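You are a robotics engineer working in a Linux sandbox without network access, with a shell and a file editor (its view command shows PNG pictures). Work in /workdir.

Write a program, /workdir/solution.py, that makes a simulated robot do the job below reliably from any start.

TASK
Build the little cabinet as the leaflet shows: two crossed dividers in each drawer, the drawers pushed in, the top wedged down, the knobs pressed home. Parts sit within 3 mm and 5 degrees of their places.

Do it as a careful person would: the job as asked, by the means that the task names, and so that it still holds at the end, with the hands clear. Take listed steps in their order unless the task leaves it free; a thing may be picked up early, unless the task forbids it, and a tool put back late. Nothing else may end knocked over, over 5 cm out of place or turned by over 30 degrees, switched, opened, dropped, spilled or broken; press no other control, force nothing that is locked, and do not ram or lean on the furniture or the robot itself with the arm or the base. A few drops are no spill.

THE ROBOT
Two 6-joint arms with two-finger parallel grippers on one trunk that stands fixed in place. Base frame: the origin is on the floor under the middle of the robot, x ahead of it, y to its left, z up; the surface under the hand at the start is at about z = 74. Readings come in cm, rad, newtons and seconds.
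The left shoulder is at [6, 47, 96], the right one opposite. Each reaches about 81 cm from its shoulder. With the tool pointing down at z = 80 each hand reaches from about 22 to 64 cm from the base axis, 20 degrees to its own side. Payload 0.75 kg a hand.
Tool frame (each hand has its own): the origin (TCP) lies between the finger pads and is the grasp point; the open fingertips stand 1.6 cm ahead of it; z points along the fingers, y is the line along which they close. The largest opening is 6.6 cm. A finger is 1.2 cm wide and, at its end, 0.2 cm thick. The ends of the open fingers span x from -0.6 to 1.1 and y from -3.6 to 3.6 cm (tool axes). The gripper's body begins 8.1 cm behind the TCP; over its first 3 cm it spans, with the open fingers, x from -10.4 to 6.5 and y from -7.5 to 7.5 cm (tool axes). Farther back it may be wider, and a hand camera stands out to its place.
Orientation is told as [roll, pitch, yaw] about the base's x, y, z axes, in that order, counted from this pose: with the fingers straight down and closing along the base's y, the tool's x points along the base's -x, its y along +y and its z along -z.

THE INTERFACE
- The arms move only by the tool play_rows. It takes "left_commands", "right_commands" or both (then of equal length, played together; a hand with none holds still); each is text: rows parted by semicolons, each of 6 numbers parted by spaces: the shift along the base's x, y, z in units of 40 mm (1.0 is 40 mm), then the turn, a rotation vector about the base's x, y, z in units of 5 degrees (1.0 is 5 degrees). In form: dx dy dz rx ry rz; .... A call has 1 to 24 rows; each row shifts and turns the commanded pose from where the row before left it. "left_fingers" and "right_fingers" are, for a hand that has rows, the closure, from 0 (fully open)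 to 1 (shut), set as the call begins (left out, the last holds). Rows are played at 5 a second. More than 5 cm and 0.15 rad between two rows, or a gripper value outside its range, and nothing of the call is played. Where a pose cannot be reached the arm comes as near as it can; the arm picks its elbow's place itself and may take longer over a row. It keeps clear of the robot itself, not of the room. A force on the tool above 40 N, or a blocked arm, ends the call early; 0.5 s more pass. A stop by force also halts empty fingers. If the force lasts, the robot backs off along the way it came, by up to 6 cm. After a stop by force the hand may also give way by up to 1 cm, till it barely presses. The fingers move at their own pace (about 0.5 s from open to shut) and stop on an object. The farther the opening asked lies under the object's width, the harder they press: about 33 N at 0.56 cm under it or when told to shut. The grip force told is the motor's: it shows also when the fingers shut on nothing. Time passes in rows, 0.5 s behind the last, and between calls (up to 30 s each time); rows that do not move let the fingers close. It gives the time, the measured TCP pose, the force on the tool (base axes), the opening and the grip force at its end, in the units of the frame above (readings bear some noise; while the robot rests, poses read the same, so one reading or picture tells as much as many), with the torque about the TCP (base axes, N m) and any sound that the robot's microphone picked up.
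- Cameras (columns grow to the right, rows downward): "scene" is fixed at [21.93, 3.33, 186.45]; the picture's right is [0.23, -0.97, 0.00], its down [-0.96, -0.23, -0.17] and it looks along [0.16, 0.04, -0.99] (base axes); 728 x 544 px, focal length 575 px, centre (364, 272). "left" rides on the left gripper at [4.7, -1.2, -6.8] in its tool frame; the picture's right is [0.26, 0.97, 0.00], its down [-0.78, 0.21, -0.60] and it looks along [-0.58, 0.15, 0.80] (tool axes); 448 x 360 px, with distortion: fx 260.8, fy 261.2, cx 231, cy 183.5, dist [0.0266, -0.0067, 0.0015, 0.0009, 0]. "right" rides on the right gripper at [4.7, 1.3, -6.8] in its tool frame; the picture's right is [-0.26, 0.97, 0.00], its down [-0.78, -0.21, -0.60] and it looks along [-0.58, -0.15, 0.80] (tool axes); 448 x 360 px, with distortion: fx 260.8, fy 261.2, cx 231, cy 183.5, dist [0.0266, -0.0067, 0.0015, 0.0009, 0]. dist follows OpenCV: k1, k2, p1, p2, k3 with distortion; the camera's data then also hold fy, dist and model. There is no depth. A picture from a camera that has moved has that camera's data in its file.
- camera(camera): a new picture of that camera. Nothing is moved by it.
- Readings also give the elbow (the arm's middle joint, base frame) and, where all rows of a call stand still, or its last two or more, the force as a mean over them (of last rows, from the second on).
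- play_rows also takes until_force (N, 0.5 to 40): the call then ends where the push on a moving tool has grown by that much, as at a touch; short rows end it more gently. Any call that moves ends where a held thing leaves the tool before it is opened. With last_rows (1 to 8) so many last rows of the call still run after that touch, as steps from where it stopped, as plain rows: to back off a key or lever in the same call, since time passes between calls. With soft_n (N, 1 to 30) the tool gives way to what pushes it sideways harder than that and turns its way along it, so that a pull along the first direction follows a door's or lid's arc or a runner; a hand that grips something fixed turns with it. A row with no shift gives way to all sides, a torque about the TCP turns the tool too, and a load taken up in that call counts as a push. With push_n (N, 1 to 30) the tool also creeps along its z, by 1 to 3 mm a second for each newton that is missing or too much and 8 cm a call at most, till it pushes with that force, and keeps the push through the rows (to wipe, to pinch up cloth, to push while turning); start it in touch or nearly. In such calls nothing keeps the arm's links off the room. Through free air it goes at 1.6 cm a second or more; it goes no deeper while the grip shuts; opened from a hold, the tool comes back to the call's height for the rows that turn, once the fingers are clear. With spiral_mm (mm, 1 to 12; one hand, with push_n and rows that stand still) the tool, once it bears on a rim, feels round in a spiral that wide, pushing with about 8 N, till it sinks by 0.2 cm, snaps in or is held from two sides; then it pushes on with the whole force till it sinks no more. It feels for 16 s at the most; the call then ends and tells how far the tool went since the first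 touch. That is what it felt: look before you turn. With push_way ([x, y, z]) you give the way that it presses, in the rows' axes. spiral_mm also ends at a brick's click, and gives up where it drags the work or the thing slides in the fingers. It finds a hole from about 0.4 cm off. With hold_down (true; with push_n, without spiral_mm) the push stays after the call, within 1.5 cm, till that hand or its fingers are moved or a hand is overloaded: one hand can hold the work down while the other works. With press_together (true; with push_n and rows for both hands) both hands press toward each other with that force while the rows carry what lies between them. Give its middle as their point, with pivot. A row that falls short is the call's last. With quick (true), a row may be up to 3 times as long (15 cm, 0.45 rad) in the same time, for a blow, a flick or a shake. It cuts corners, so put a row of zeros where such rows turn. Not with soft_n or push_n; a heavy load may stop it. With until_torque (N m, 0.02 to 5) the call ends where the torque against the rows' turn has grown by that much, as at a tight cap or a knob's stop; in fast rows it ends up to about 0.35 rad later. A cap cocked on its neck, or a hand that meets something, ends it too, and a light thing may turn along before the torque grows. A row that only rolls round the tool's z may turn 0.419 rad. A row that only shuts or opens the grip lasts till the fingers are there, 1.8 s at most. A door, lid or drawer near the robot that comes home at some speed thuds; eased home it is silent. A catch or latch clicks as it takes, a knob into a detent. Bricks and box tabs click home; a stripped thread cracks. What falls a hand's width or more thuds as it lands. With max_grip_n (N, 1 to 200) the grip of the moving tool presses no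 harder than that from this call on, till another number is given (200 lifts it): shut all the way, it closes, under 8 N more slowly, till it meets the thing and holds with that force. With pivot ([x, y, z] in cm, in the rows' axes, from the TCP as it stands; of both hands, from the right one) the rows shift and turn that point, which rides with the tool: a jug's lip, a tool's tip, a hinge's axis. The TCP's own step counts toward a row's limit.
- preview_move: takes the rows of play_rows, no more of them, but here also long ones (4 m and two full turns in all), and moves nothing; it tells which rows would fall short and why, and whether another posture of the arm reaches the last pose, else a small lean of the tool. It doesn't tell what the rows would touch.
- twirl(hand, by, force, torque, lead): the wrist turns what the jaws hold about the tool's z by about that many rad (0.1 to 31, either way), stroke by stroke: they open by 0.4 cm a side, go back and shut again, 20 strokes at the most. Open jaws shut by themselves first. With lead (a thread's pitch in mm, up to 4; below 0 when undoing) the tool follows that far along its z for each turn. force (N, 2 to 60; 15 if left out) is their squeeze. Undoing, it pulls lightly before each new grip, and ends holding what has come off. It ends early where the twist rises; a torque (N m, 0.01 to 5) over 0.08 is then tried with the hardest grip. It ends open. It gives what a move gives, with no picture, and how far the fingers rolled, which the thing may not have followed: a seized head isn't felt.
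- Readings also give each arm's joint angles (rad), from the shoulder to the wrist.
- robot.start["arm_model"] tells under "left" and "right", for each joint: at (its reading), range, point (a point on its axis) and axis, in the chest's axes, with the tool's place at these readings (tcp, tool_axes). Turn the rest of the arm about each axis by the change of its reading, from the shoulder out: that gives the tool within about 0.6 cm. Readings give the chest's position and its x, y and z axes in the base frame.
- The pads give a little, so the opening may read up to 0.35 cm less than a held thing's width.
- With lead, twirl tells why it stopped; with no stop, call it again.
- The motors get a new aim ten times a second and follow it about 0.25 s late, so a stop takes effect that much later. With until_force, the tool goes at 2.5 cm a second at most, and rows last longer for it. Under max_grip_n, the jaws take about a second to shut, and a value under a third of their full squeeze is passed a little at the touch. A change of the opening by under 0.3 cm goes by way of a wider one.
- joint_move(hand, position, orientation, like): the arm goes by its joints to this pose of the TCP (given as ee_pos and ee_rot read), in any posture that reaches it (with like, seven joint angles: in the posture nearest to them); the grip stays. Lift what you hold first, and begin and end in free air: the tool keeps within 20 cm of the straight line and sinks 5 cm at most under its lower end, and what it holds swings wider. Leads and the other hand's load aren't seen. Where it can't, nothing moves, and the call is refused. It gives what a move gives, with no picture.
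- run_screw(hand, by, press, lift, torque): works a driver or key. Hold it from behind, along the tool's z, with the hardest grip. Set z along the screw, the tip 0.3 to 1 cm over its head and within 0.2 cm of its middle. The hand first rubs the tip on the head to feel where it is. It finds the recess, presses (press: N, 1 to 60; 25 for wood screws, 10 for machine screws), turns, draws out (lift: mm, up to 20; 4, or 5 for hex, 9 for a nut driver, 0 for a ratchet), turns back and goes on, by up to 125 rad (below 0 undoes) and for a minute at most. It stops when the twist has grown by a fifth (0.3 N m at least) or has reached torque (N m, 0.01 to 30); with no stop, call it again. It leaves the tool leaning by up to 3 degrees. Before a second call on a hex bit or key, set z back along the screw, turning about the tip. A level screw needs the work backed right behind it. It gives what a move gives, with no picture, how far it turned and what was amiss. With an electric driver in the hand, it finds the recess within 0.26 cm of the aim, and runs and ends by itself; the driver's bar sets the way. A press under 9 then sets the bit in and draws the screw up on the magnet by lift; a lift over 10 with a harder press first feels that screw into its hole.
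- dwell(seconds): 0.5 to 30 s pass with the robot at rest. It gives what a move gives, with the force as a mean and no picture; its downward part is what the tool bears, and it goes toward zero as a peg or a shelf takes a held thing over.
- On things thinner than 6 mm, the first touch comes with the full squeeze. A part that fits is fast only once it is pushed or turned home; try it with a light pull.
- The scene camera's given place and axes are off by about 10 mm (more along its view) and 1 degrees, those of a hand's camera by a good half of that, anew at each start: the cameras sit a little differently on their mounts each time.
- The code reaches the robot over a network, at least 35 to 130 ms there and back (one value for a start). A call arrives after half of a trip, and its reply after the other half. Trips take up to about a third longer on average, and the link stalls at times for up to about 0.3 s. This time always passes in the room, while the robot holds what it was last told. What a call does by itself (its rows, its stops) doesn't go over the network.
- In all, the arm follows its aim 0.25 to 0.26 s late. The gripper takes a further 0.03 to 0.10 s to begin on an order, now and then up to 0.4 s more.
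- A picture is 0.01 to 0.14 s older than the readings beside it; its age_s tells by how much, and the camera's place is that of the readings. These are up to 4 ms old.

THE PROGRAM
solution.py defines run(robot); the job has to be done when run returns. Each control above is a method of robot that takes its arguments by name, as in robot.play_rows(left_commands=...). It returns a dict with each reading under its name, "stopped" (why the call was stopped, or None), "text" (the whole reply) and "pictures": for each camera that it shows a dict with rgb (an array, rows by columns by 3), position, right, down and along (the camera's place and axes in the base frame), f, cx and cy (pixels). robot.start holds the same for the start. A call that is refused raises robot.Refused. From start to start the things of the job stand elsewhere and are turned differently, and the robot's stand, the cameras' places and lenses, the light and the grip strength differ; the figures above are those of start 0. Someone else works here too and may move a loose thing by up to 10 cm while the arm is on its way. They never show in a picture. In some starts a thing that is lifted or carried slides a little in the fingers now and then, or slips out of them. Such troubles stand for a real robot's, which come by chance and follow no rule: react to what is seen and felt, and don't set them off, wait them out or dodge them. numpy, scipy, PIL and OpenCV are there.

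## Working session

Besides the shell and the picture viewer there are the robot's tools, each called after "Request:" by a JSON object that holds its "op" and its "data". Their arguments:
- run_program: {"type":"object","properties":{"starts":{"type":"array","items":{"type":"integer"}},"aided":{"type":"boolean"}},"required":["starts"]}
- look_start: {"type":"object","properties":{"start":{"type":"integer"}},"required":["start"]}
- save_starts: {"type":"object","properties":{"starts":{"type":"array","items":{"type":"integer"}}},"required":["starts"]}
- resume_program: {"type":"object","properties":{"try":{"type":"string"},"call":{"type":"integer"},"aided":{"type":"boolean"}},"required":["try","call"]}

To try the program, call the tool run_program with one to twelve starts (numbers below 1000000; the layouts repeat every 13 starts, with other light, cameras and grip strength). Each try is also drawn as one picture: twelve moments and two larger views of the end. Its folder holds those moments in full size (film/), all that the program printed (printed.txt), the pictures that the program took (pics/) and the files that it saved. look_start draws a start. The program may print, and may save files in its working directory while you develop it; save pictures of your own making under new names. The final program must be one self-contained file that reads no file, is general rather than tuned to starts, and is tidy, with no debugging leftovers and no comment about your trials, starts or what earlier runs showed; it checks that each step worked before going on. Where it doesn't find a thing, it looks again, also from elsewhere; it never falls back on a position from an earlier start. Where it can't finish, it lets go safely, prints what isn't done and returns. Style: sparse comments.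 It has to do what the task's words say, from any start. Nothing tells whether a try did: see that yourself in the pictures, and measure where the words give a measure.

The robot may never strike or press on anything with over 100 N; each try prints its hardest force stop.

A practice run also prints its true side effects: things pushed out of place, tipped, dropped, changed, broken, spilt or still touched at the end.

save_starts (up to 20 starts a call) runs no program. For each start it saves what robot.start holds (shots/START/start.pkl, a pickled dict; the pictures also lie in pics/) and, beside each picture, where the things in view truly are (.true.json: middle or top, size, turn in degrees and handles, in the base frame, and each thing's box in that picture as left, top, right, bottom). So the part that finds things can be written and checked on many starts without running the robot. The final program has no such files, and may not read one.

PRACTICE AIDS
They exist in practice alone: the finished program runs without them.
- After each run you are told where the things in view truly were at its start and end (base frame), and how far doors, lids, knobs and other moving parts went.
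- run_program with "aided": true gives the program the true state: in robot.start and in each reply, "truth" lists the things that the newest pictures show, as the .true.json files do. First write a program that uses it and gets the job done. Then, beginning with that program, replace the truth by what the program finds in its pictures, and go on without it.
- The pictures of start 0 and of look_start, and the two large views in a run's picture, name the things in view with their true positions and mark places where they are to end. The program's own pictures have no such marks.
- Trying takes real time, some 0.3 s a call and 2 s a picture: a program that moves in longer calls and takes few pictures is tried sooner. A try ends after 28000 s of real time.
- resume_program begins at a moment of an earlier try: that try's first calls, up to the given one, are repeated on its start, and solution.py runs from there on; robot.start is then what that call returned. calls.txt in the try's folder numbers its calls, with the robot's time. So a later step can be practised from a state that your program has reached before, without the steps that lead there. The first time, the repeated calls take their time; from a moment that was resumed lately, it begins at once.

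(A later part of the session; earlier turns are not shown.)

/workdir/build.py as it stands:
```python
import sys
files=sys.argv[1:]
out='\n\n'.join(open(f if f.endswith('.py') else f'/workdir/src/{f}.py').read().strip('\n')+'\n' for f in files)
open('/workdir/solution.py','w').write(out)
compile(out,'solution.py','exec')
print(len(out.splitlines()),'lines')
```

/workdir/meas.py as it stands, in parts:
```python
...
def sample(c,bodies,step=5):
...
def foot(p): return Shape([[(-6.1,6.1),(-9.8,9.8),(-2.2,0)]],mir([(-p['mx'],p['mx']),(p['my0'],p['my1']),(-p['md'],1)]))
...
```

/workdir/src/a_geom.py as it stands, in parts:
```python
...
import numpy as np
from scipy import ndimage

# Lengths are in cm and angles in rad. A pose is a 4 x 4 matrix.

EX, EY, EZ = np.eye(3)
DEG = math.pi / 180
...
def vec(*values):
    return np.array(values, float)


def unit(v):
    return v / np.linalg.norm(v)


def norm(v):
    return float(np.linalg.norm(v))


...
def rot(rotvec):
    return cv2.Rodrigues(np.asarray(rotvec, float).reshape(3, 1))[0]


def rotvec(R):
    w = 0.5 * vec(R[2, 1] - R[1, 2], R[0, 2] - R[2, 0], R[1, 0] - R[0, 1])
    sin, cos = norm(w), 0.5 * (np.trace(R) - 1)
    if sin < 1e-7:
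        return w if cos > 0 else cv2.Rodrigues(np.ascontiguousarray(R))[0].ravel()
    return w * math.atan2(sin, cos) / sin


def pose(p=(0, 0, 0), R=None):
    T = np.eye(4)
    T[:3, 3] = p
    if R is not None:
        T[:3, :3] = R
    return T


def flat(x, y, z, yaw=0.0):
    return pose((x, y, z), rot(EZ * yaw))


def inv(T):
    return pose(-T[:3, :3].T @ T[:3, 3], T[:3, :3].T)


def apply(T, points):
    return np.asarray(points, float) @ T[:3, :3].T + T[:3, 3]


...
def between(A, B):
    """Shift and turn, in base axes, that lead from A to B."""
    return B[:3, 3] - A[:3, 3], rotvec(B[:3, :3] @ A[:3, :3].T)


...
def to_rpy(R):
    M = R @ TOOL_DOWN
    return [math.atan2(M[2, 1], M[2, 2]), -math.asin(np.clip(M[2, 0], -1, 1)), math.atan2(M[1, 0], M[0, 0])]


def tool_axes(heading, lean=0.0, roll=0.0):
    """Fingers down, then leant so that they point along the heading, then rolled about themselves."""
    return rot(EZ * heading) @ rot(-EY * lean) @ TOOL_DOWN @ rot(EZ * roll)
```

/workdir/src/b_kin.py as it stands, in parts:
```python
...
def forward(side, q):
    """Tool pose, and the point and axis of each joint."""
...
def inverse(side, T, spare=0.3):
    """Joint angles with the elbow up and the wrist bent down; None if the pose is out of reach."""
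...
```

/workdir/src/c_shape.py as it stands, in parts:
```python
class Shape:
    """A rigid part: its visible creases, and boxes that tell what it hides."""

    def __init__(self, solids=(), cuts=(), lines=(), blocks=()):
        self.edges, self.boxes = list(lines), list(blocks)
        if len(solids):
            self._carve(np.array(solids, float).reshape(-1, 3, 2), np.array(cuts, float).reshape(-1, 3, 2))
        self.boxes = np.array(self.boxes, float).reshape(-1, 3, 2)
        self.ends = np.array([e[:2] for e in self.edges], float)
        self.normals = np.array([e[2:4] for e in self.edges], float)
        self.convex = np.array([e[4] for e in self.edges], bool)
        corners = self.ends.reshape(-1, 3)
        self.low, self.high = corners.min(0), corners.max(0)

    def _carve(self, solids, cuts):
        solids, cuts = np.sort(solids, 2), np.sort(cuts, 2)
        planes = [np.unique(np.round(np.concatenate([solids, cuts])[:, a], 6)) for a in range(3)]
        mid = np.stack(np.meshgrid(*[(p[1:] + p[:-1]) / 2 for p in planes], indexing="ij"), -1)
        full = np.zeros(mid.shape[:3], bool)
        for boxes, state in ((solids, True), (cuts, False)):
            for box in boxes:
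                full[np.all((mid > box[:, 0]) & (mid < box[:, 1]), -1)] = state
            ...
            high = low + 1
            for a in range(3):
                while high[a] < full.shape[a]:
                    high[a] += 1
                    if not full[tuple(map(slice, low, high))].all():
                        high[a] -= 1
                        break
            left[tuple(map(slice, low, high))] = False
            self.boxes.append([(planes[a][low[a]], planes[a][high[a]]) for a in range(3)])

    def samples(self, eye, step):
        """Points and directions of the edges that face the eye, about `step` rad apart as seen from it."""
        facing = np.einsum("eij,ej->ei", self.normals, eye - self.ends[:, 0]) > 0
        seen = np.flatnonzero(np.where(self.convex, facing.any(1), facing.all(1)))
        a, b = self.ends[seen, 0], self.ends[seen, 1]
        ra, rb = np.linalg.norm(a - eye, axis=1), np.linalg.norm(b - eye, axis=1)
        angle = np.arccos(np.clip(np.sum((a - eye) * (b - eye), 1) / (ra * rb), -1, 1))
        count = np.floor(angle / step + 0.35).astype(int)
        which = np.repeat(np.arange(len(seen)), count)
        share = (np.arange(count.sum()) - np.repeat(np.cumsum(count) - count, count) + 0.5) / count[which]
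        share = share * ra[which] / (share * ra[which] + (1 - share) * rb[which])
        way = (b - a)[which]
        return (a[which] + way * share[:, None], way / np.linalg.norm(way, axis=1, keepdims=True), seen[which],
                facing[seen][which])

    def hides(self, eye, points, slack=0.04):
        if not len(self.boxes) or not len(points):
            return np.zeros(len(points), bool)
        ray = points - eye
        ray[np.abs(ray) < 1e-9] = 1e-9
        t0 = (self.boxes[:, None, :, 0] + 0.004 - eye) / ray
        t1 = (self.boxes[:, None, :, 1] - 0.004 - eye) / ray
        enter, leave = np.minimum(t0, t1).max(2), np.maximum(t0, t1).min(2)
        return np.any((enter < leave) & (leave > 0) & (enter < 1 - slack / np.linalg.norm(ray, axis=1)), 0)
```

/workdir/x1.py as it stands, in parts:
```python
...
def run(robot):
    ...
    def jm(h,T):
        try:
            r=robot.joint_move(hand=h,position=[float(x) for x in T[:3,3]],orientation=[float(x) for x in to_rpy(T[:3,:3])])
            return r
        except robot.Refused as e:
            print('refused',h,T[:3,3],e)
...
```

View /workdir/v/a.png

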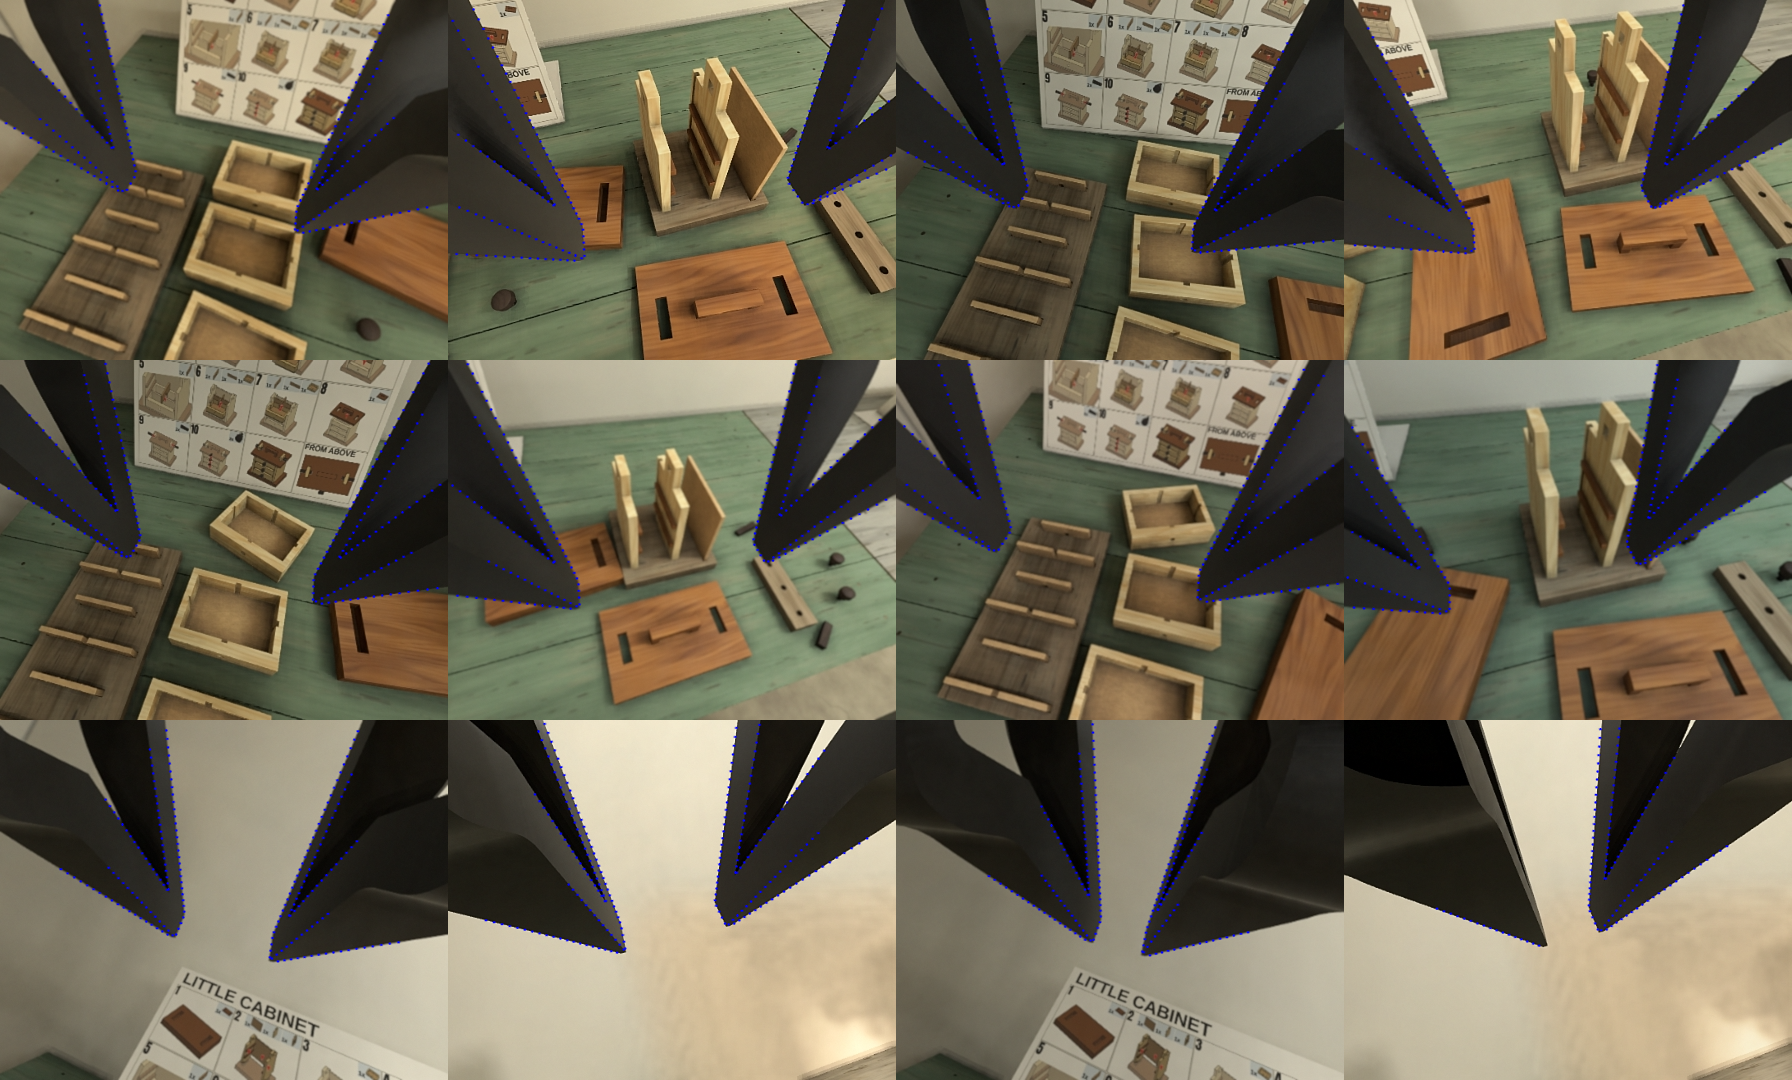

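```bash
cd /workdir; python3 - <<'EOF'
s=open('src/a_geom.py').read()
s=s.replace("from scipy import ndimage\n","from scipy import ndimage\nfrom scipy.spatial import ConvexHull\n")
open('src/a_geom.py','w').write(s)
s=open('src/c_shape.py').read()
s=s[:s.index("    def hides")]
s=s.replace('''    """A rigid part: its visible creases, and boxes that tell what it hides."""

    def __init__(self, solids=(), cuts=(), lines=(), blocks=()):
        self.edges, self.boxes = list(lines), list(blocks)
        if len(solids):
            self._carve(np.array(solids, float).reshape(-1, 3, 2), np.array(cuts, float).reshape(-1, 3, 2))
        self.boxes = np.array(self.boxes, float).reshape(-1, 3, 2)
        self.ends = np.array([e[:2] for e in self.edges], float)
        self.normals = np.array([e[2:4] for e in self.edges], float)
        self.convex = np.array([e[4] for e in self.edges], bool)
        corners = self.ends.reshape(-1, 3)
        self.low, self.high = corners.min(0), corners.max(0)
''','''    """A rigid part: the edges that a camera can see, and the convex pieces that it fills."""

    def __init__(self, solids=(), cuts=(), lines=(), pieces=()):
        self.edges, self.pieces = list(lines), [np.array(p, float) for p in pieces]
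        if len(solids):
            self._carve(np.array(solids, float).reshape(-1, 3, 2), np.array(cuts, float).reshape(-1, 3, 2))
        self.ends = np.array([e[:2] for e in self.edges], float).reshape(-1, 2, 3)
        self.normals = np.array([e[2:4] for e in self.edges], float).reshape(-1, 2, 3)
        self.convex = np.array([e[4] for e in self.edges], bool)
        self.smooth = np.array([len(e) > 5 for e in self.edges], bool)
        faces = [np.unique(np.round(ConvexHull(p).equations, 5), axis=0) for p in self.pieces]
        most = max(len(f) for f in faces)
        self.faces = np.array([np.resize(f, (most, 4)) for f in faces])
        self.corners = np.concatenate(self.pieces)
        self.low, self.high = self.corners.min(0), self.corners.max(0)
        self.middle, self.radius = (self.low + self.high) / 2, norm(self.high - self.low) / 2
''')
s=s.replace("self.boxes.append([(planes[a][low[a]], planes[a][high[a]]) for a in range(3)])","self.pieces.append(box_corners(*[(planes[a][low[a]], planes[a][high[a]]) for a in range(3)]))")
s=s[:s.index("    def samples")]
s='''def box_corners(xs, ys, zs):
    return np.array(list(itertools.product(xs, ys, zs)), float)


'''+s+'''    def samples(self, eye, step):
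        """Points and directions along the edges that face the eye, about `step` rad apart as seen from it."""
        facing = np.einsum("eij,ej->ei", self.normals, eye - self.ends[:, 0]) > 0
        shown = np.where(self.convex, facing.any(1), facing.all(1)) & ~(self.smooth & facing.all(1))
        a, b = self.ends[shown, 0], self.ends[shown, 1]
        ra, rb = np.linalg.norm(a - eye, axis=1), np.linalg.norm(b - eye, axis=1)
        angle = np.arccos(np.clip(np.sum((a - eye) * (b - eye), 1) / (ra * rb), -1, 1))
        total = np.floor(np.cumsum(angle / step) + 0.5).astype(int)
        count = np.diff(total, prepend=0)
        which = np.repeat(np.arange(len(a)), count)
        share = (np.arange(len(which)) - (total - count)[which] + 0.5) / count[which]
        share = share * ra[which] / (share * ra[which] + (1 - share) * rb[which])
        way = (b - a)[which]
        outline = (facing[shown, 0] != facing[shown, 1])[which]
        return a[which] + way * share[:, None], way / np.linalg.norm(way, axis=1, keepdims=True), outline

    def hides(self, eye, points, margin=-0.006):
        """Which points lie behind or within the shape, grown by the margin."""
        ray = points - eye
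        length = np.linalg.norm(ray, axis=1)
        ahead = np.clip(ray @ (self.middle - eye) / length, 0, length)
        near = np.linalg.norm(eye + ray * (ahead / length)[:, None] - self.middle, axis=1) < self.radius + 1
        hidden = np.zeros(len(points), bool)
        if near.any():
            outside = (self.faces[..., :3] @ eye + self.faces[..., 3] - margin)[..., None]
            rate = self.faces[..., :3] @ ray[near].T
            cross = -outside / np.where(np.abs(rate) < 1e-9, 1e-9, rate)
            enter = np.where(rate <= -1e-9, cross, -np.inf).max(1)
            leave = np.where(rate > -1e-9, cross, np.inf).min(1)
            hidden[near] = np.any((enter < leave) & (leave > 0) & (enter < 1 - 0.04 / length[near]), 0)
        return hidden

    def distance(self, points):
        """A lower bound of each point's distance; negative within."""
        return (self.faces[..., :3] @ points.T + self.faces[..., 3:]).max(1).min(0)

    def skin(self, step):
        """Points spread over the surface."""
        points = []
        for piece in self.pieces:
            for a, b, c in piece[ConvexHull(piece).simplices]:
                n = max(1, math.ceil(max(norm(a - b), norm(b - c), norm(a - c)) / step))
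                points += [(a * i + b * j + c * (n - i - j)) / n for i in range(n + 1) for j in range(n + 1 - i)]
        points = np.array(points)
        points = points[np.unique(np.round(points / (0.7 * step)), axis=0, return_index=True)[1]]
        return np.concatenate([self.corners, points[self.distance(points) > -0.01]])
'''
open('src/c_shape.py','w').write(s)
EOF
cat > src/d_parts.py <<'EOF'
# The kit. Every part's axes are those of the finished cabinet: x from front to back, y to the left, z up.

TABLE = 74.0
FOOT_HEIGHT, SIDE_Y, SIDE_HEIGHT, TENON_DEPTH, TENON_TOP = 2.2, 7.2, 13.0, 1.5, 16.6
RUNNER_TOPS = (0.0, 4.4, 8.8)
GROOVE_X = 4.7
TOP_THICKNESS = 1.2
DRAWER_HALF, DRAWER_HEIGHT, DRAWER_FLOOR, CROSSING_X = 4.85, 3.6, 0.55, 0.35


def mirrored(xs, ys, zs):
    return [(xs, ys, zs), (xs, (-ys[1], -ys[0]), zs)]


def ring(middle, u, v, radius, count=24):
    turn = np.arange(count + 1) * 2 * math.pi / count
    return middle + radius * (np.outer(np.cos(turn), u) + np.outer(np.sin(turn), v))


def side_shape(sign):
    """The left (+1) or right (-1) side, about the middle of the shoulder that stands on the foot."""
    def inward(a, b):
        return -sign * a, -sign * b
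    board = (-0.6, 0.6)
    return Shape([((-5.6, 5.6), board, (0, SIDE_HEIGHT)), ((-3, 3), board, (-TENON_DEPTH, 0)),
                  ((-2, 2), board, (0, TENON_TOP))]
                 + [((-5.4, 4.2), inward(0.6, 1.3), (z - 0.6, z)) for z in RUNNER_TOPS[1:]],
                 [((4.32, 5.06), inward(0.1, 1), (-1, 14)), ((-0.67, 0.67), (-1, 1), (14.1, 15.38))])


def drawer_shape():
    hole = ring(vec(-DRAWER_HALF, 0, 1.8), EY, EZ, 0.4, 12)
    inside = (DRAWER_FLOOR, 4)
    return Shape([((-DRAWER_HALF, DRAWER_HALF), (-6.5, 6.5), (0, DRAWER_HEIGHT))],
                 [((-3.25, 3.95), (-5.6, 5.6), inside), ((-0.02, 0.72), (-5.9, 5.9), inside),
                  ((-3.55, 4.25), (-0.37, 0.37), inside)],
                 lines=[(a, b, -EX, -EX, True) for a, b in zip(hole, hole[1:])])


def finger_shape(sign):
    """One finger, about the place of its tip when the jaws are shut."""
    def at(x, y, z):
        return vec(x, sign * (y + 0.102 * (1.47 - z) + 0.016 * (x - 0.3)), z)
    inner = vec(0, -sign, -0.05)
    lines = [(at(-0.144, 0, 1.47), at(0.837, 0, 1.47), inner, inner, True),
             (at(-0.144, 0, 1.47), at(-2.253, 0, -4.5), inner, inner, True),
             (at(0.216, 0, -0.312), at(-1.1, 0, -4), inner, inner, True),
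             (at(0.216, 0, -0.312), at(0.921, 0, -4), inner, inner, True),
             (at(0.834, 0.178, 1.47), at(1.54, 1.3, -2), EX, EX, True)]
    tip = [at(x, y, 1.47) for x in (-0.144, 0.837) for y in (0, 0.178)]
    waist = [at(x, y, -2.4) for x in (-1.51, 1.62) for y in (0, 1.42)]
    root = [at(x, y, -6) for x in (-2.8, 3.1) for y in (0, 3.1)]
    return Shape(lines=lines, pieces=[tip + waist, waist + root])


FOOT = Shape([((-6.1, 6.1), (-9.8, 9.8), (-FOOT_HEIGHT, 0))], mirrored((-3.07, 3.07), (6.53, 7.87), (-1.7, 1)))
SIDES = {sign: side_shape(sign) for sign in (1, -1)}
BACK = Shape([((-0.3, 0.3), (-7, 7), (0, 12.9))])
TOP = Shape([((-6.1, 6.1), (-9.8, 9.8), (0, TOP_THICKNESS)), ((-0.8, 0.8), (-3.6, 3.6), (0, 4))],
            mirrored((-2.09, 2.09), (6.52, 7.88), (-1, 2)) + [((-1, 1), (-2.4, 2.4), (TOP_THICKNESS, 2.8))])
DRAWER = drawer_shape()
LONG_DIVIDER = Shape([((-0.3, 0.3), (-5.83, 5.83), (0, 3))], [((-1, 1), (-0.37, 0.37), (1.45, 4))])
SHORT_DIVIDER = Shape([((-0.3, 0.3), (-3.83, 3.83), (0, 3))], [((-1, 1), (-0.37, 0.37), (-1, 1.55))])
PANEL_RACK = Shape([((-8, 8), (-8, 8), (0, 2.2))])
DIVIDER_RACK = Shape([((-13, 13), (-6.75, 6.75), (0, 1.6))])
FINGERS = {sign: finger_shape(sign) for sign in (1, -1)}
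PALM = Shape(pieces=[box_corners((-3.2, 3.2), (-7.5, 7.5), (-11.5, -6)), box_corners((-3, 3), (-3.5, 3.5), (-21, -11)),
                     box_corners((-10.4, -3), (-2.6, 2.6), (-14, -8.1)), box_corners((3, 6.5), (-3, 3), (-12, -8.1))])
EOF
cat > src/e_vision.py <<'EOF'
DIRECTIONS = 12


def spread(shift, turn):
    """Covariance of a pose from the deviations of its shift and turn, in its own axes."""
    return np.diag(np.concatenate([np.broadcast_to(shift, 3), np.broadcast_to(turn, 3)]) ** 2 + 1e-12)


def on_table(shift, turn):
    return spread((shift, shift, 0), (0, 0, turn))


class Frame:
    """A pose that rides on its parent, with the shape that stands there, if any."""

    def __init__(self, local, parent=None, shape=None, name=""):
        self.local, self.parent, self.shape, self.name = local, parent, shape, name

    @property
    def T(self):
        return self.local if self.parent is None else self.parent.T @ self.local

    @property
    def place(self):
        return self.T[:3, 3]

    def put(self, T, parent=None):
        self.local, self.parent = T if parent is None else inv(parent.T) @ T, parent

    def rides_on(self, other):
        return self is other or (self.parent is not None and self.parent.rides_on(other))

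    def nudge(self, twist):
        self.local = self.local @ pose(twist[:3], rot(twist[3:]))

    def twist_to(self, local):
        step = inv(self.local) @ local
        return np.concatenate([step[:3, 3], rotvec(step[:3, :3])])


def given_pose(picture):
    u, _, v = np.linalg.svd(np.array([picture["right"], picture["down"], picture["along"]], float).T)
    return pose(picture["position"], u @ v)


class View:
    """A picture, the frame of its camera, and the robot's own parts that stand in the way."""

    def __init__(self, picture, frame, blockers=()):
        self.frame, self.blockers = frame, list(blockers)
        self.rgb = np.asarray(picture["rgb"])
        self.focal = vec(picture["f"], picture.get("fy") or picture["f"])
        self.centre = vec(picture["cx"], picture["cy"])
        self.dist = np.zeros(5) if picture.get("dist") is None else np.array(picture["dist"], float)
        self.size = vec(*self.rgb.shape[1::-1])
        self.image = cv2.GaussianBlur(self.rgb.astype(np.float32), (0, 0), 0.7)
        self.image *= 110 / max(50.0, float(np.percentile(self.image, 65)))
        self._maps = {}

    def lens(self, points):
        depth = np.maximum(points[..., 2], 0.1)
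        x, y = points[..., 0] / depth, points[..., 1] / depth
        k1, k2, p1, p2, k3 = self.dist
        r2 = np.minimum(x * x + y * y, 2.0)
        gain = 1 + r2 * (k1 + r2 * (k2 + r2 * k3))
        return np.stack([x * gain + 2 * p1 * x * y + p2 * (r2 + 2 * x * x),
                         y * gain + p1 * (r2 + 2 * y * y) + 2 * p2 * x * y], -1) * self.focal + self.centre

    def project(self, points):
        return self.lens(apply(inv(self.frame.T), points))

    def rays(self, pixels):
        K = np.array([[self.focal[0], 0, self.centre[0]], [0, self.focal[1], self.centre[1]], [0, 0, 1]])
        plain = cv2.undistortPoints(np.asarray(pixels, float).reshape(-1, 1, 2), K, self.dist).reshape(-1, 2)
        return np.column_stack([plain, np.ones(len(plain))]) @ self.frame.T[:3, :3].T

    def on_level(self, pixels, z):
        eye, rays = self.frame.place, self.rays(pixels)
        return eye + rays * ((z - eye[2]) / np.minimum(rays[:, 2], -1e-3))[:, None]

    def sees(self, points, things, margin=0.12):
        T = self.frame.T
        local = apply(inv(T), points)
        pixels = self.lens(local)
        seen = (local[:, 2] > 1) & np.all((pixels > 3) & (pixels < self.size - 4), 1)
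        for group, grow in ((self.blockers, margin), (things, -0.006)):
            for thing in group:
                if seen.any():
                    back = inv(thing.T)
                    seen[seen] = ~thing.shape.hides(apply(back, T[:3, 3]), apply(back, points[seen]), grow)
        return seen

    def edge_maps(self, blur):
        """For each direction, how near each pixel lies to an edge that runs that way."""
        if blur not in self._maps:
            gx, gy = (cv2.Sobel(self.image, cv2.CV_32F, *order) / 8 for order in ((1, 0), (0, 1)))
            xx, xy, yy = (cv2.GaussianBlur((a * b).sum(2), (0, 0), 0.8) for a, b in ((gx, gx), (gx, gy), (gy, gy)))
            maps = []
            for k in range(DIRECTIONS):
                c, s = math.cos(k * math.pi / DIRECTIONS), math.sin(k * math.pi / DIRECTIONS)
                across = np.maximum(xx * s * s - 2 * xy * s * c + yy * c * c, 0)
                edge = np.maximum(np.sqrt(across) - 1.5 * np.sqrt(np.maximum(xx + yy - across, 0)), 0) ** 2
                edge = cv2.dilate(edge / (edge + 36), np.ones((2 * blur - 1,) * 2, np.uint8))
                maps.append(cv2.GaussianBlur(edge, (0, 0), 0.6 * blur))
            self._maps[blur] = np.array(maps)
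        return self._maps[blur]

    def crossings(self, pixels, along, reach, keep=3):
        """Offsets and strengths of the strongest picture edges across each sample."""
        across = along[:, ::-1] * (-1, 1)
        steps = np.arange(-reach - 1, reach + 1.01, 0.5)
        profile = 0
        for k in (-1.5, 0, 1.5):
            grid = (pixels[:, None] + across[:, None] * steps[:, None] + along[:, None] * k).astype(np.float32)
            profile = profile + cv2.remap(self.image, grid[..., 0], grid[..., 1], cv2.INTER_LINEAR,
                                          borderMode=cv2.BORDER_REPLICATE) / 3
        slope = np.linalg.norm(profile[:, 2:] - profile[:, :-2], axis=2)
        before, here, after = slope[:, :-2], slope[:, 1:-1], slope[:, 2:]
        peaks = np.where((here >= after) & (here > before), here, 0)
        offsets = steps[2:-2] + 0.25 * (before - after) / np.minimum(before - 2 * here + after, -1e-6)
        best = np.argsort(-peaks, 1)[:, :keep]
        strength = np.take_along_axis(peaks, best, 1)
        return np.where(strength > 0, np.take_along_axis(offsets, best, 1), 99), strength


class Outline:
    """Samples of the things' edges in one view, and how they move with the free frames."""

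    def __init__(self, view, shown, things, free=(), step=5.0):
        self.view, self.shown = view, list(shown)
        T = view.frame.T
        points, ways, owner = [np.zeros((0, 3))], [np.zeros((0, 3))], [np.zeros(0, int)]
        for k, thing in enumerate(self.shown):
            M = thing.T
            p, w, _ = thing.shape.samples(apply(inv(M), T[:3, 3]), step / view.focal[0])
            points.append(apply(M, p)), ways.append(w @ M[:3, :3].T), owner.append(np.full(len(p), k))
        points, ways, owner = np.concatenate(points), np.concatenate(ways), np.concatenate(owner)
        seen = view.sees(points, things)
        points, ways, self.owner = points[seen], ways[seen], owner[seen]
        self.points, self.pixels = points, view.project(points)
        slopes = np.stack([view.project(points + 0.001 * axis) - self.pixels for axis in np.eye(3)], -1) / 0.001
        along = np.einsum("nij,nj->ni", slopes, ways)
        self.along = along / np.maximum(np.linalg.norm(along, axis=1, keepdims=True), 1e-9)
        self.motion = np.zeros((len(points), 2, 6 * len(free)))
        for k, frame in enumerate(free):
            sense = np.array([t.rides_on(frame) for t in self.shown], float)[self.owner] - view.frame.rides_on(frame)
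            M = frame.T
            turning = np.cross(M[:3, :3].T, (points - M[:3, 3])[:, None]).transpose(0, 2, 1)
            self.motion[:, :, 6 * k:6 * k + 6] = sense[:, None, None] * np.concatenate(
                [slopes @ M[:3, :3], slopes @ turning], 2)
        self.across = np.einsum("ni,nij->nj", self.along[:, ::-1] * (-1, 1), self.motion)

    def merit(self, twists, blur):
        """Summed edge evidence for each of many twists."""
        maps = self.view.edge_maps(blur)
        way = np.round(np.arctan2(self.along[:, 1], self.along[:, 0]) * DIRECTIONS / math.pi).astype(int) % DIRECTIONS
        u = (twists @ self.motion[:, 0].T + self.pixels[:, 0] + 0.5).astype(int).clip(0, maps.shape[2] - 1)
        v = (twists @ self.motion[:, 1].T + self.pixels[:, 1] + 0.5).astype(int).clip(0, maps.shape[1] - 1)
        return maps[way, v, u].sum(1)


class Fit:
    """Moves the free frames (a dict of their prior covariances) till the shown things' edges match the views."""

    def __init__(self, views, shown, things, free, step=5.0):
        self.views, self.shown, self.things, self.step = views, list(shown), list(things), step
        self.free = list(free)
        self.origin = [frame.local for frame in self.free]
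        self.prior = np.zeros((6 * len(free),) * 2)
        for k, frame in enumerate(self.free):
            self.prior[6 * k:6 * k + 6, 6 * k:6 * k + 6] = free[frame]
        self.weight = np.linalg.inv(self.prior)
        self.covariance, self.support, self.score = self.prior, {}, 0.0

    def outlines(self, step):
        found = [Outline(view, self.shown, self.things, self.free, step) for view in self.views]
        return [o for o in found if len(o.pixels)]

    def pull(self):
        return np.concatenate([frame.twist_to(local) for frame, local in zip(self.free, self.origin)])

    def state(self):
        return [frame.local for frame in self.free]

    def restore(self, state=None):
        for frame, local in zip(self.free, state or self.origin):
            frame.local = local

    def step_by(self, twist):
        for k, frame in enumerate(self.free):
            frame.nudge(twist[6 * k:6 * k + 6])

    def refine(self, reaches=(5, 3, 2)):
        for reach in reaches:
            outlines = self.outlines(self.step)
            if not outlines:
                self.support, self.score = {}, 0.0
                return self
            found = [o.view.crossings(o.pixels, o.along, reach) for o in outlines]
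            offsets, strength = (np.concatenate(part) for part in zip(*found))
            trust = np.clip((strength - 1.5) / 9, 0, 1) * (0.3 + 0.7 * strength / (strength[:, :1] + 1e-6))
            J = np.concatenate([o.across for o in outlines])
            pull, twist, rows = self.pull(), np.zeros(J.shape[1]), np.arange(len(J))
            for scale in np.geomspace(0.7 * reach, max(0.5, 0.2 * reach), 6):
                weights = trust / (1 + ((offsets - (J @ twist)[:, None]) / scale) ** 2) ** 2
                pick = weights.argmax(1)
                w = weights[rows, pick]
                H = J.T @ (J * w[:, None]) + self.weight
                twist = np.linalg.solve(H, J.T @ (w * offsets[rows, pick]) + self.weight @ pull)
            self.step_by(twist)
        self.covariance = np.linalg.inv(H)
        hit = (np.clip((strength - 1.5) / 5, 0, 1) * np.exp(-0.5 * ((offsets - (J @ twist)[:, None]) / 0.7) ** 2)).max(1)
        owner = np.concatenate([o.owner for o in outlines])
        self.support = {t: (float(hit[owner == k].mean()), int(np.sum(owner == k)))
                        for k, t in enumerate(self.shown) if np.any(owner == k)}
        pull = self.pull()
        self.score = float(np.sum(hit - 0.25) - 0.5 * pull @ self.weight @ pull)
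        return self

    def guesses(self, count, tries):
        """Twists, drawn from the prior and bred, under which many edges match."""
        outlines = self.outlines(1.7 * self.step)
        if not outlines:
            return []
        J = np.concatenate([o.across for o in outlines])
        root = np.linalg.cholesky(self.prior)
        seen = J @ root
        doubt = math.sqrt(np.mean(np.sum(seen ** 2, 1)))
        gains, axes = np.linalg.eigh(seen.T @ seen / len(J))
        gains = np.sqrt(np.maximum(gains, 1e-12))
        rng = np.random.default_rng(0)
        flock = rng.normal(size=(tries, len(root))) * (gains > 0.3) * 1.3
        for blur in [b for b in (6, 4) if b < doubt] + [2, 1]:
            for _ in range(2):
                merit = sum(o.merit(flock @ (root @ axes).T, blur) for o in outlines) - 0.3 * np.sum(flock ** 2, 1)
                leaders, order = [], np.argsort(-merit)
                while len(order) and len(leaders) < 24:
                    leaders.append(flock[order[0]])
                    order = order[np.linalg.norm((flock[order] - leaders[-1]) * gains, axis=1) > blur + 0.5]
                noise = np.minimum(0.5 * blur / gains, 0.5) * (gains > 0.3)
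                flock = np.concatenate([leaders, np.repeat(leaders, 40, 0) + rng.normal(
                    size=(40 * len(leaders), len(root))) * noise])
        return [root @ axes @ leader for leader in leaders[:count]]

    def search(self, count=3, tries=2500):
        start, results = self.state(), []
        for twist in [np.zeros(len(self.prior))] + self.guesses(count, tries):
            self.restore(start)
            self.step_by(twist)
            self.refine((4, 2))
            results.append((self.score, self.state()))
        self.restore(max(results, key=lambda result: result[0])[1])
        return self.refine((3, 2))

    def match(self, thing, least=8):
        """Share of the thing's visible edges that were found."""
        share, count = self.support.get(thing, (0.0, 0))
        return share if count >= least else 0.0
EOF
cat > dev.py <<'EOF'
import pickle,json,glob,sys,os,time
import numpy as np
np.set_printoptions(precision=3,suppress=True,linewidth=170)
for _f in sorted(glob.glob('/workdir/src/*.py')):
    exec(compile(open(_f).read(),_f,'exec'))
def loadpic(f):
    f=f.replace('.png','')
    p=json.load(open(f+'.json'));p['rgb']=cv2.imread(f+'.png')[:,:,::-1].copy();return p
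def start(s): return pickle.load(open(f'/workdir/shots/{s}/start.pkl','rb'))
def truth(s):
    seen={}
    for c in ['scene','left','right']:
        for t in json.load(open(f'/workdir/shots/{s}/pics/000_{c}.true.json'))['things']: seen[(t['name'],tuple(t['centre']))]=t
    return [seen[k] for k in sorted(seen)]
def draw(v,shown,things=None,sc=1.4,step=4,col=(255,0,0)):
    im=cv2.resize(np.ascontiguousarray(v.rgb[:,:,::-1]),None,fx=sc,fy=sc,interpolation=cv2.INTER_CUBIC)
    o=Outline(v,shown,shown if things is None else things,(),step)
    for p in (o.pixels+0.5)*sc-0.5: cv2.circle(im,(int(p[0]*16),int(p[1]*16)),10,col,-1,cv2.LINE_AA,4)
    return im[::-1,::-1].copy() if v.size[0]<500 else im
def grid(ims,cols,out='/workdir/v/a.png'):
    ims=list(ims)
    while len(ims)%cols: ims.append(ims[0]*0)
    cv2.imwrite(out,np.vstack([np.hstack(ims[i:i+cols]) for i in range(0,len(ims),cols)]))
def label(im,t):
    cv2.putText(im,str(t),(5,18),0,0.5,(0,255,255),1);return im
def true_world(s):
    W=[];tr=truth(s)
    for t in tr:
        x,y,z=t['centre'];a=(t['yaw']+90)*DEG;n=t['name']
        if n=='cabinet foot': W.append(Frame(flat(x,y,76.2,a),None,FOOT,'foot'))
        if n=='cabinet top': W.append(Frame(flat(x,y,74,a),None,TOP,'top'))
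        if n=='drawer box': W.append(Frame(flat(x,y,74,a),None,DRAWER,'drawer'))
        if n=='cabinet back':
            R=Frame(flat(x,y+6.2,74),None,PANEL_RACK,'rack');W.append(R)
            W+=[Frame(pose((0,6,2.2)),R,SIDES[1],'sideL'),Frame(pose((0,-1,2.2)),R,SIDES[-1],'sideR'),Frame(pose((0,-6.0,0.55),rot(EX*0.037)@rot(EZ*-math.pi/2)),R,BACK,'back')]
    x,y,z=[t for t in tr if t['name']=='long divider'][0]['centre']
    R=Frame(flat(x+11.22,y,74),None,DIVIDER_RACK,'drack');W.append(R)
    W+=[Frame(pose((-11.22+4.5*i,0,0.6)),R,(LONG_DIVIDER,SHORT_DIVIDER)[i%2],'div') for i in range(6)]
    return W
EOF
cat > x2.py <<'EOF'
import pickle
def run(robot):
    np.set_printoptions(precision=3,suppress=True,linewidth=170)
    log=[];rng=np.random.default_rng(1)
    cmd={}
    def jm(h,T):
        r=robot.joint_move(hand=h,position=[float(x) for x in T[:3,3]],orientation=[float(x) for x in to_rpy(T[:3,:3])])
        cmd[h]=T;return r
    def goq(h,q1):
        q0=inverse(h,cmd[h]);T1=forward(h,q1)[0]
        n=int(max(np.abs(q1-q0).sum()/0.12,norm(T1[:3,3]-cmd[h][:3,3])/2))+2
        rows=[]
        for k in range(1,n+1):
            T=forward(h,q0+(q1-q0)*k/n)[0];s,t=between(cmd[h],T);cmd[h]=T
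            rows.append(' '.join('%.5f'%x for x in [*(s/4),*(t/DEG/5)]))
        for k in range(0,n,24): r=robot.play_rows(**{h+'_commands':';'.join(rows[k:k+24])})
        if r['stopped']: print(r['stopped'])
        return r
    def ok(h,q0,q1):
        for s in np.linspace(0,1,20):
            T=forward(h,q0+(q1-q0)*s)[0]
            P=apply(T,np.vstack([PALM.corners,[[0,0,1.6]]]))
            if np.any(P[:,2]<np.where((P[:,0]>36)&(P[:,1]<8)&(P[:,1]>-32),96,81)) or P[:,0].max()>64 or P[:,0].min()<15: return False
        return True
    jm('left',pose((30,55,105),tool_axes(0)));jm('right',pose((30,-50,105),tool_axes(0)))
    print(robot.preview_move(left_commands='1 0 0 0 0 0')['text'])
    scene=robot.camera(camera='scene')['pictures']['scene']
    for h,sg in (('left',1),('right',-1)):
        n=0;home=inverse(h,cmd[h])
        for tr in range(5000):
            tgt=vec(rng.uniform(30,52),rng.uniform(0,42) if sg>0 else rng.uniform(-20,15),77)
            R=tool_axes(-sg*rng.uniform(-0.3,1.7),rng.uniform(-0.2,1.0),rng.choice([0,0,1])*rng.uniform(-3,3))
            T=pose(tgt-R@(vec(4.7,0,-6.8)+unit(vec(-0.35,0,0.9))*rng.uniform(17,32)),R)
            q=inverse(h,T,1.0)
            if q is None or q[4]<0.25 or abs(q[3])>1.9 or not ok(h,inverse(h,cmd[h]),q): continue
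            r=goq(h,q)
            log.append((h,dict(r),robot.camera(camera=h)['pictures'][h],cmd[h]))
            n+=1
            if n>=30 and ok(h,q,home): break
        goq(h,home)
    pickle.dump((log,scene),open('log.pkl','wb'))
EOF
python3 build.py a_geom b_kin c_shape d_parts x2.py
```

```text
365 lines
```

Request:
{"op": "run_program", "data": {"starts": [4,2,10]}}

```text
start 4: the program ran to its end; ended at 420 s after 167 calls; force stops 0; side effects: none; picture: runs/006_start4/film.png
truly, at the start (base frame, cm): cabinet foot middle [42.3, 7.9, 75.1], turned 63.0 degrees; cabinet side middle [51.3, -7.9, 83.7], turned -90.0 degrees; cabinet side middle [51.3, -14.1, 83.7], turned -90.0 degrees; cabinet back middle [51.3, -19.7, 81.0], turned 0.0 degrees; cabinet top middle [34.1, -15.0, 76.0], turned -90.0 degrees; tusk wedge middle [65.7, -19.2, 74.6], turned -130.0 degrees; tusk wedge middle [56.9, 3.7, 74.6], turned 7.0 degrees; drawer box middle [31.7, 29.1, 75.8], turned -96.0 degrees; long divider middle [30.6, 44.0, 76.1], turned -90.0 degrees; short divider middle [35.0, 44.0, 76.1], turned -90.0 degrees; drawer box middle [45.0, 27.7, 75.8], turned -89.0 degrees; long divider middle [39.6, 44.0, 76.1], turned -90.0 degrees; short divider middle [44.0, 44.0, 76.1], turned -90.0 degrees; drawer box middle [58.2, 27.5, 75.8], turned -90.0 degrees; long divider middle [48.6, 44.0, 76.1], turned -90.0 degrees; short divider middle [53.0, 44.0, 76.1], turned -90.0 degrees
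truly, at the end (base frame, cm): cabinet foot middle [42.3, 7.9, 75.1], turned 63.0 degrees; cabinet side middle [51.3, -7.9, 83.7], turned -90.0 degrees; cabinet side middle [51.3, -14.1, 83.7], turned -90.0 degrees; cabinet back middle [51.3, -19.7, 81.0], turned 0.0 degrees; cabinet top middle [34.1, -15.0, 76.0], turned -90.0 degrees; tusk wedge middle [65.7, -19.2, 74.6], turned -130.0 degrees; tusk wedge middle [56.9, 3.7, 74.6], turned 7.0 degrees; drawer box middle [31.7, 29.1, 75.8], turned -96.0 degrees; long divider middle [30.6, 44.0, 76.1], turned -90.0 degrees; short divider middle [35.0, 44.0, 76.1], turned -90.0 degrees; drawer box middle [45.0, 27.7, 75.8], turned -89.0 degrees; long divider middle [39.6, 44.0, 76.1], turned -90.0 degrees; short divider middle [44.0, 44.0, 76.1], turned -90.0 degrees; drawer box middle [58.2, 27.5, 75.8], turned -90.0 degrees; long divider middle [48.6, 44.0, 76.1], turned -90.0 degrees; short divider middle [53.0, 44.0, 76.1], turned -90.0 degrees
every row is in reach

start 2: the program ran to its end; ended at 431 s after 167 calls; force stops 0; side effects: none; picture: runs/006_start2/film.png
truly, at the start (base frame, cm): cabinet foot middle [45.1, 6.9, 75.1], turned -82.0 degrees; cabinet side middle [51.3, -7.9, 83.7], turned -90.0 degrees; cabinet side middle [51.3, -14.1, 83.7], turned -90.0 degrees; cabinet back middle [51.3, -19.7, 81.0], turned 0.0 degrees; cabinet top middle [34.2, -15.9, 76.0], turned -87.0 degrees; tusk wedge middle [62.3, -24.1, 74.6], turned 17.0 degrees; tusk wedge middle [62.6, 10.8, 74.6], turned -61.0 degrees; drawer box middle [31.8, 26.3, 75.8], turned -81.0 degrees; long divider middle [30.6, 44.0, 76.1], turned -90.0 degrees; short divider middle [35.0, 44.0,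 76.1], turned -90.0 degrees; drawer box middle [44.8, 25.9, 75.8], turned -86.0 degrees; long divider middle [39.6, 44.0, 76.1], turned -90.0 degrees; short divider middle [44.0, 44.0, 76.1], turned -90.0 degrees; drawer box middle [60.5, 27.6, 75.8], turned -91.0 degrees; long divider middle [48.6, 44.0, 76.1], turned -90.0 degrees; drawer knob middle [51.2, -41.8, 75.5], turned -105.0 degrees
truly, at the end (base frame, cm): cabinet foot middle [45.1, 6.9, 75.1], turned -82.0 degrees; cabinet side middle [51.3, -7.9, 83.7], turned -90.0 degrees; cabinet side middle [51.3, -14.1, 83.7], turned -90.0 degrees; cabinet back middle [51.3, -19.7, 81.0], turned 0.0 degrees; cabinet top middle [34.2, -15.9, 76.0], turned -87.0 degrees; tusk wedge middle [62.3, -24.1, 74.6], turned 17.0 degrees; tusk wedge middle [62.6, 10.8, 74.6], turned -61.0 degrees; drawer box middle [31.8, 26.3, 75.8], turned -81.0 degrees; long divider middle [30.6, 44.0, 76.1], turned -90.0 degrees; short divider middle [35.0, 44.0, 76.1], turned -90.0 degrees; drawer box middle [44.8, 25.9, 75.8], turned -86.0 degrees; long divider middle [39.6, 44.0, 76.1], turned -90.0 degrees; short divider middle [44.0, 44.0, 76.1], turned -90.0 degrees; drawer box middle [60.5, 27.6, 75.8], turned -91.0 degrees; long divider middle [48.6, 44.0, 76.1], turned -90.0 degrees; short divider middle [53.0, 44.0, 76.1], turned -90.0 degrees
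every row is in reach

start 10: the program ran to its end; ended at 432 s after 167 calls; force stops 0; side effects: none; picture: runs/006_start10/film.png
truly, at the start (base frame, cm): cabinet foot middle [49.7, 4.9, 75.1], turned 96.0 degrees; cabinet side middle [51.3, -7.9, 83.7], turned -90.0 degrees; cabinet side middle [51.3, -14.1, 83.7], turned -90.0 degrees; cabinet back middle [51.3, -19.7, 81.0], turned 0.0 degrees; cabinet top middle [34.5, -10.7, 76.0], turned -89.0 degrees; tusk wedge middle [49.9, -30.9, 74.6], turned -76.0 degrees; tusk wedge middle [28.1, -33.1, 74.6], turned 126.0 degrees; drawer box middle [32.6, 28.5, 75.8], turned -92.0 degrees; long divider middle [30.6, 44.0, 76.1], turned -90.0 degrees; short divider middle [35.0, 44.0, 76.1], turned -90.0 degrees; drawer box middle [46.5, 28.0, 75.8], turned -92.0 degrees; long divider middle [39.6, 44.0, 76.1], turned -90.0 degrees; short divider middle [44.0, 44.0, 76.1], turned -90.0 degrees; drawer box middle [60.8, 26.0, 75.8], turned -116.0 degrees; long divider middle [48.6, 44.0, 76.1], turned -90.0 degrees; short divider middle [53.0, 44.0, 76.1], turned -90.0 degrees
truly, at the end (base frame, cm): cabinet foot middle [49.7, 4.9, 75.1], turned 96.0 degrees; cabinet side middle [51.3, -7.9, 83.7], turned -90.0 degrees; cabinet side middle [51.3, -14.1, 83.7], turned -90.0 degrees; cabinet back middle [51.3, -19.7, 81.0], turned 0.0 degrees; cabinet top middle [34.5, -10.7, 76.0], turned -89.0 degrees; tusk wedge middle [49.9, -30.9, 74.6], turned -76.0 degrees; tusk wedge middle [28.1, -33.1, 74.6], turned 126.0 degrees; drawer box middle [32.6, 28.5, 75.8], turned -92.0 degrees; long divider middle [30.6, 44.0, 76.1], turned -90.0 degrees; short divider middle [35.0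, 44.0, 76.1], turned -90.0 degrees; drawer box middle [46.5, 28.0, 75.8], turned -92.0 degrees; long divider middle [39.6, 44.0, 76.1], turned -90.0 degrees; short divider middle [44.0, 44.0, 76.1], turned -90.0 degrees; drawer box middle [60.8, 26.0, 75.8], turned -116.0 degrees; long divider middle [48.6, 44.0, 76.1], turned -90.0 degrees; short divider middle [53.0, 44.0, 76.1], turned -90.0 degrees
every row is in reach
```

```bash
cd /workdir; ls runs
```

```text
002_start1
003_start0
004_start4
005_start4
006_start10
006_start2
006_start4
```

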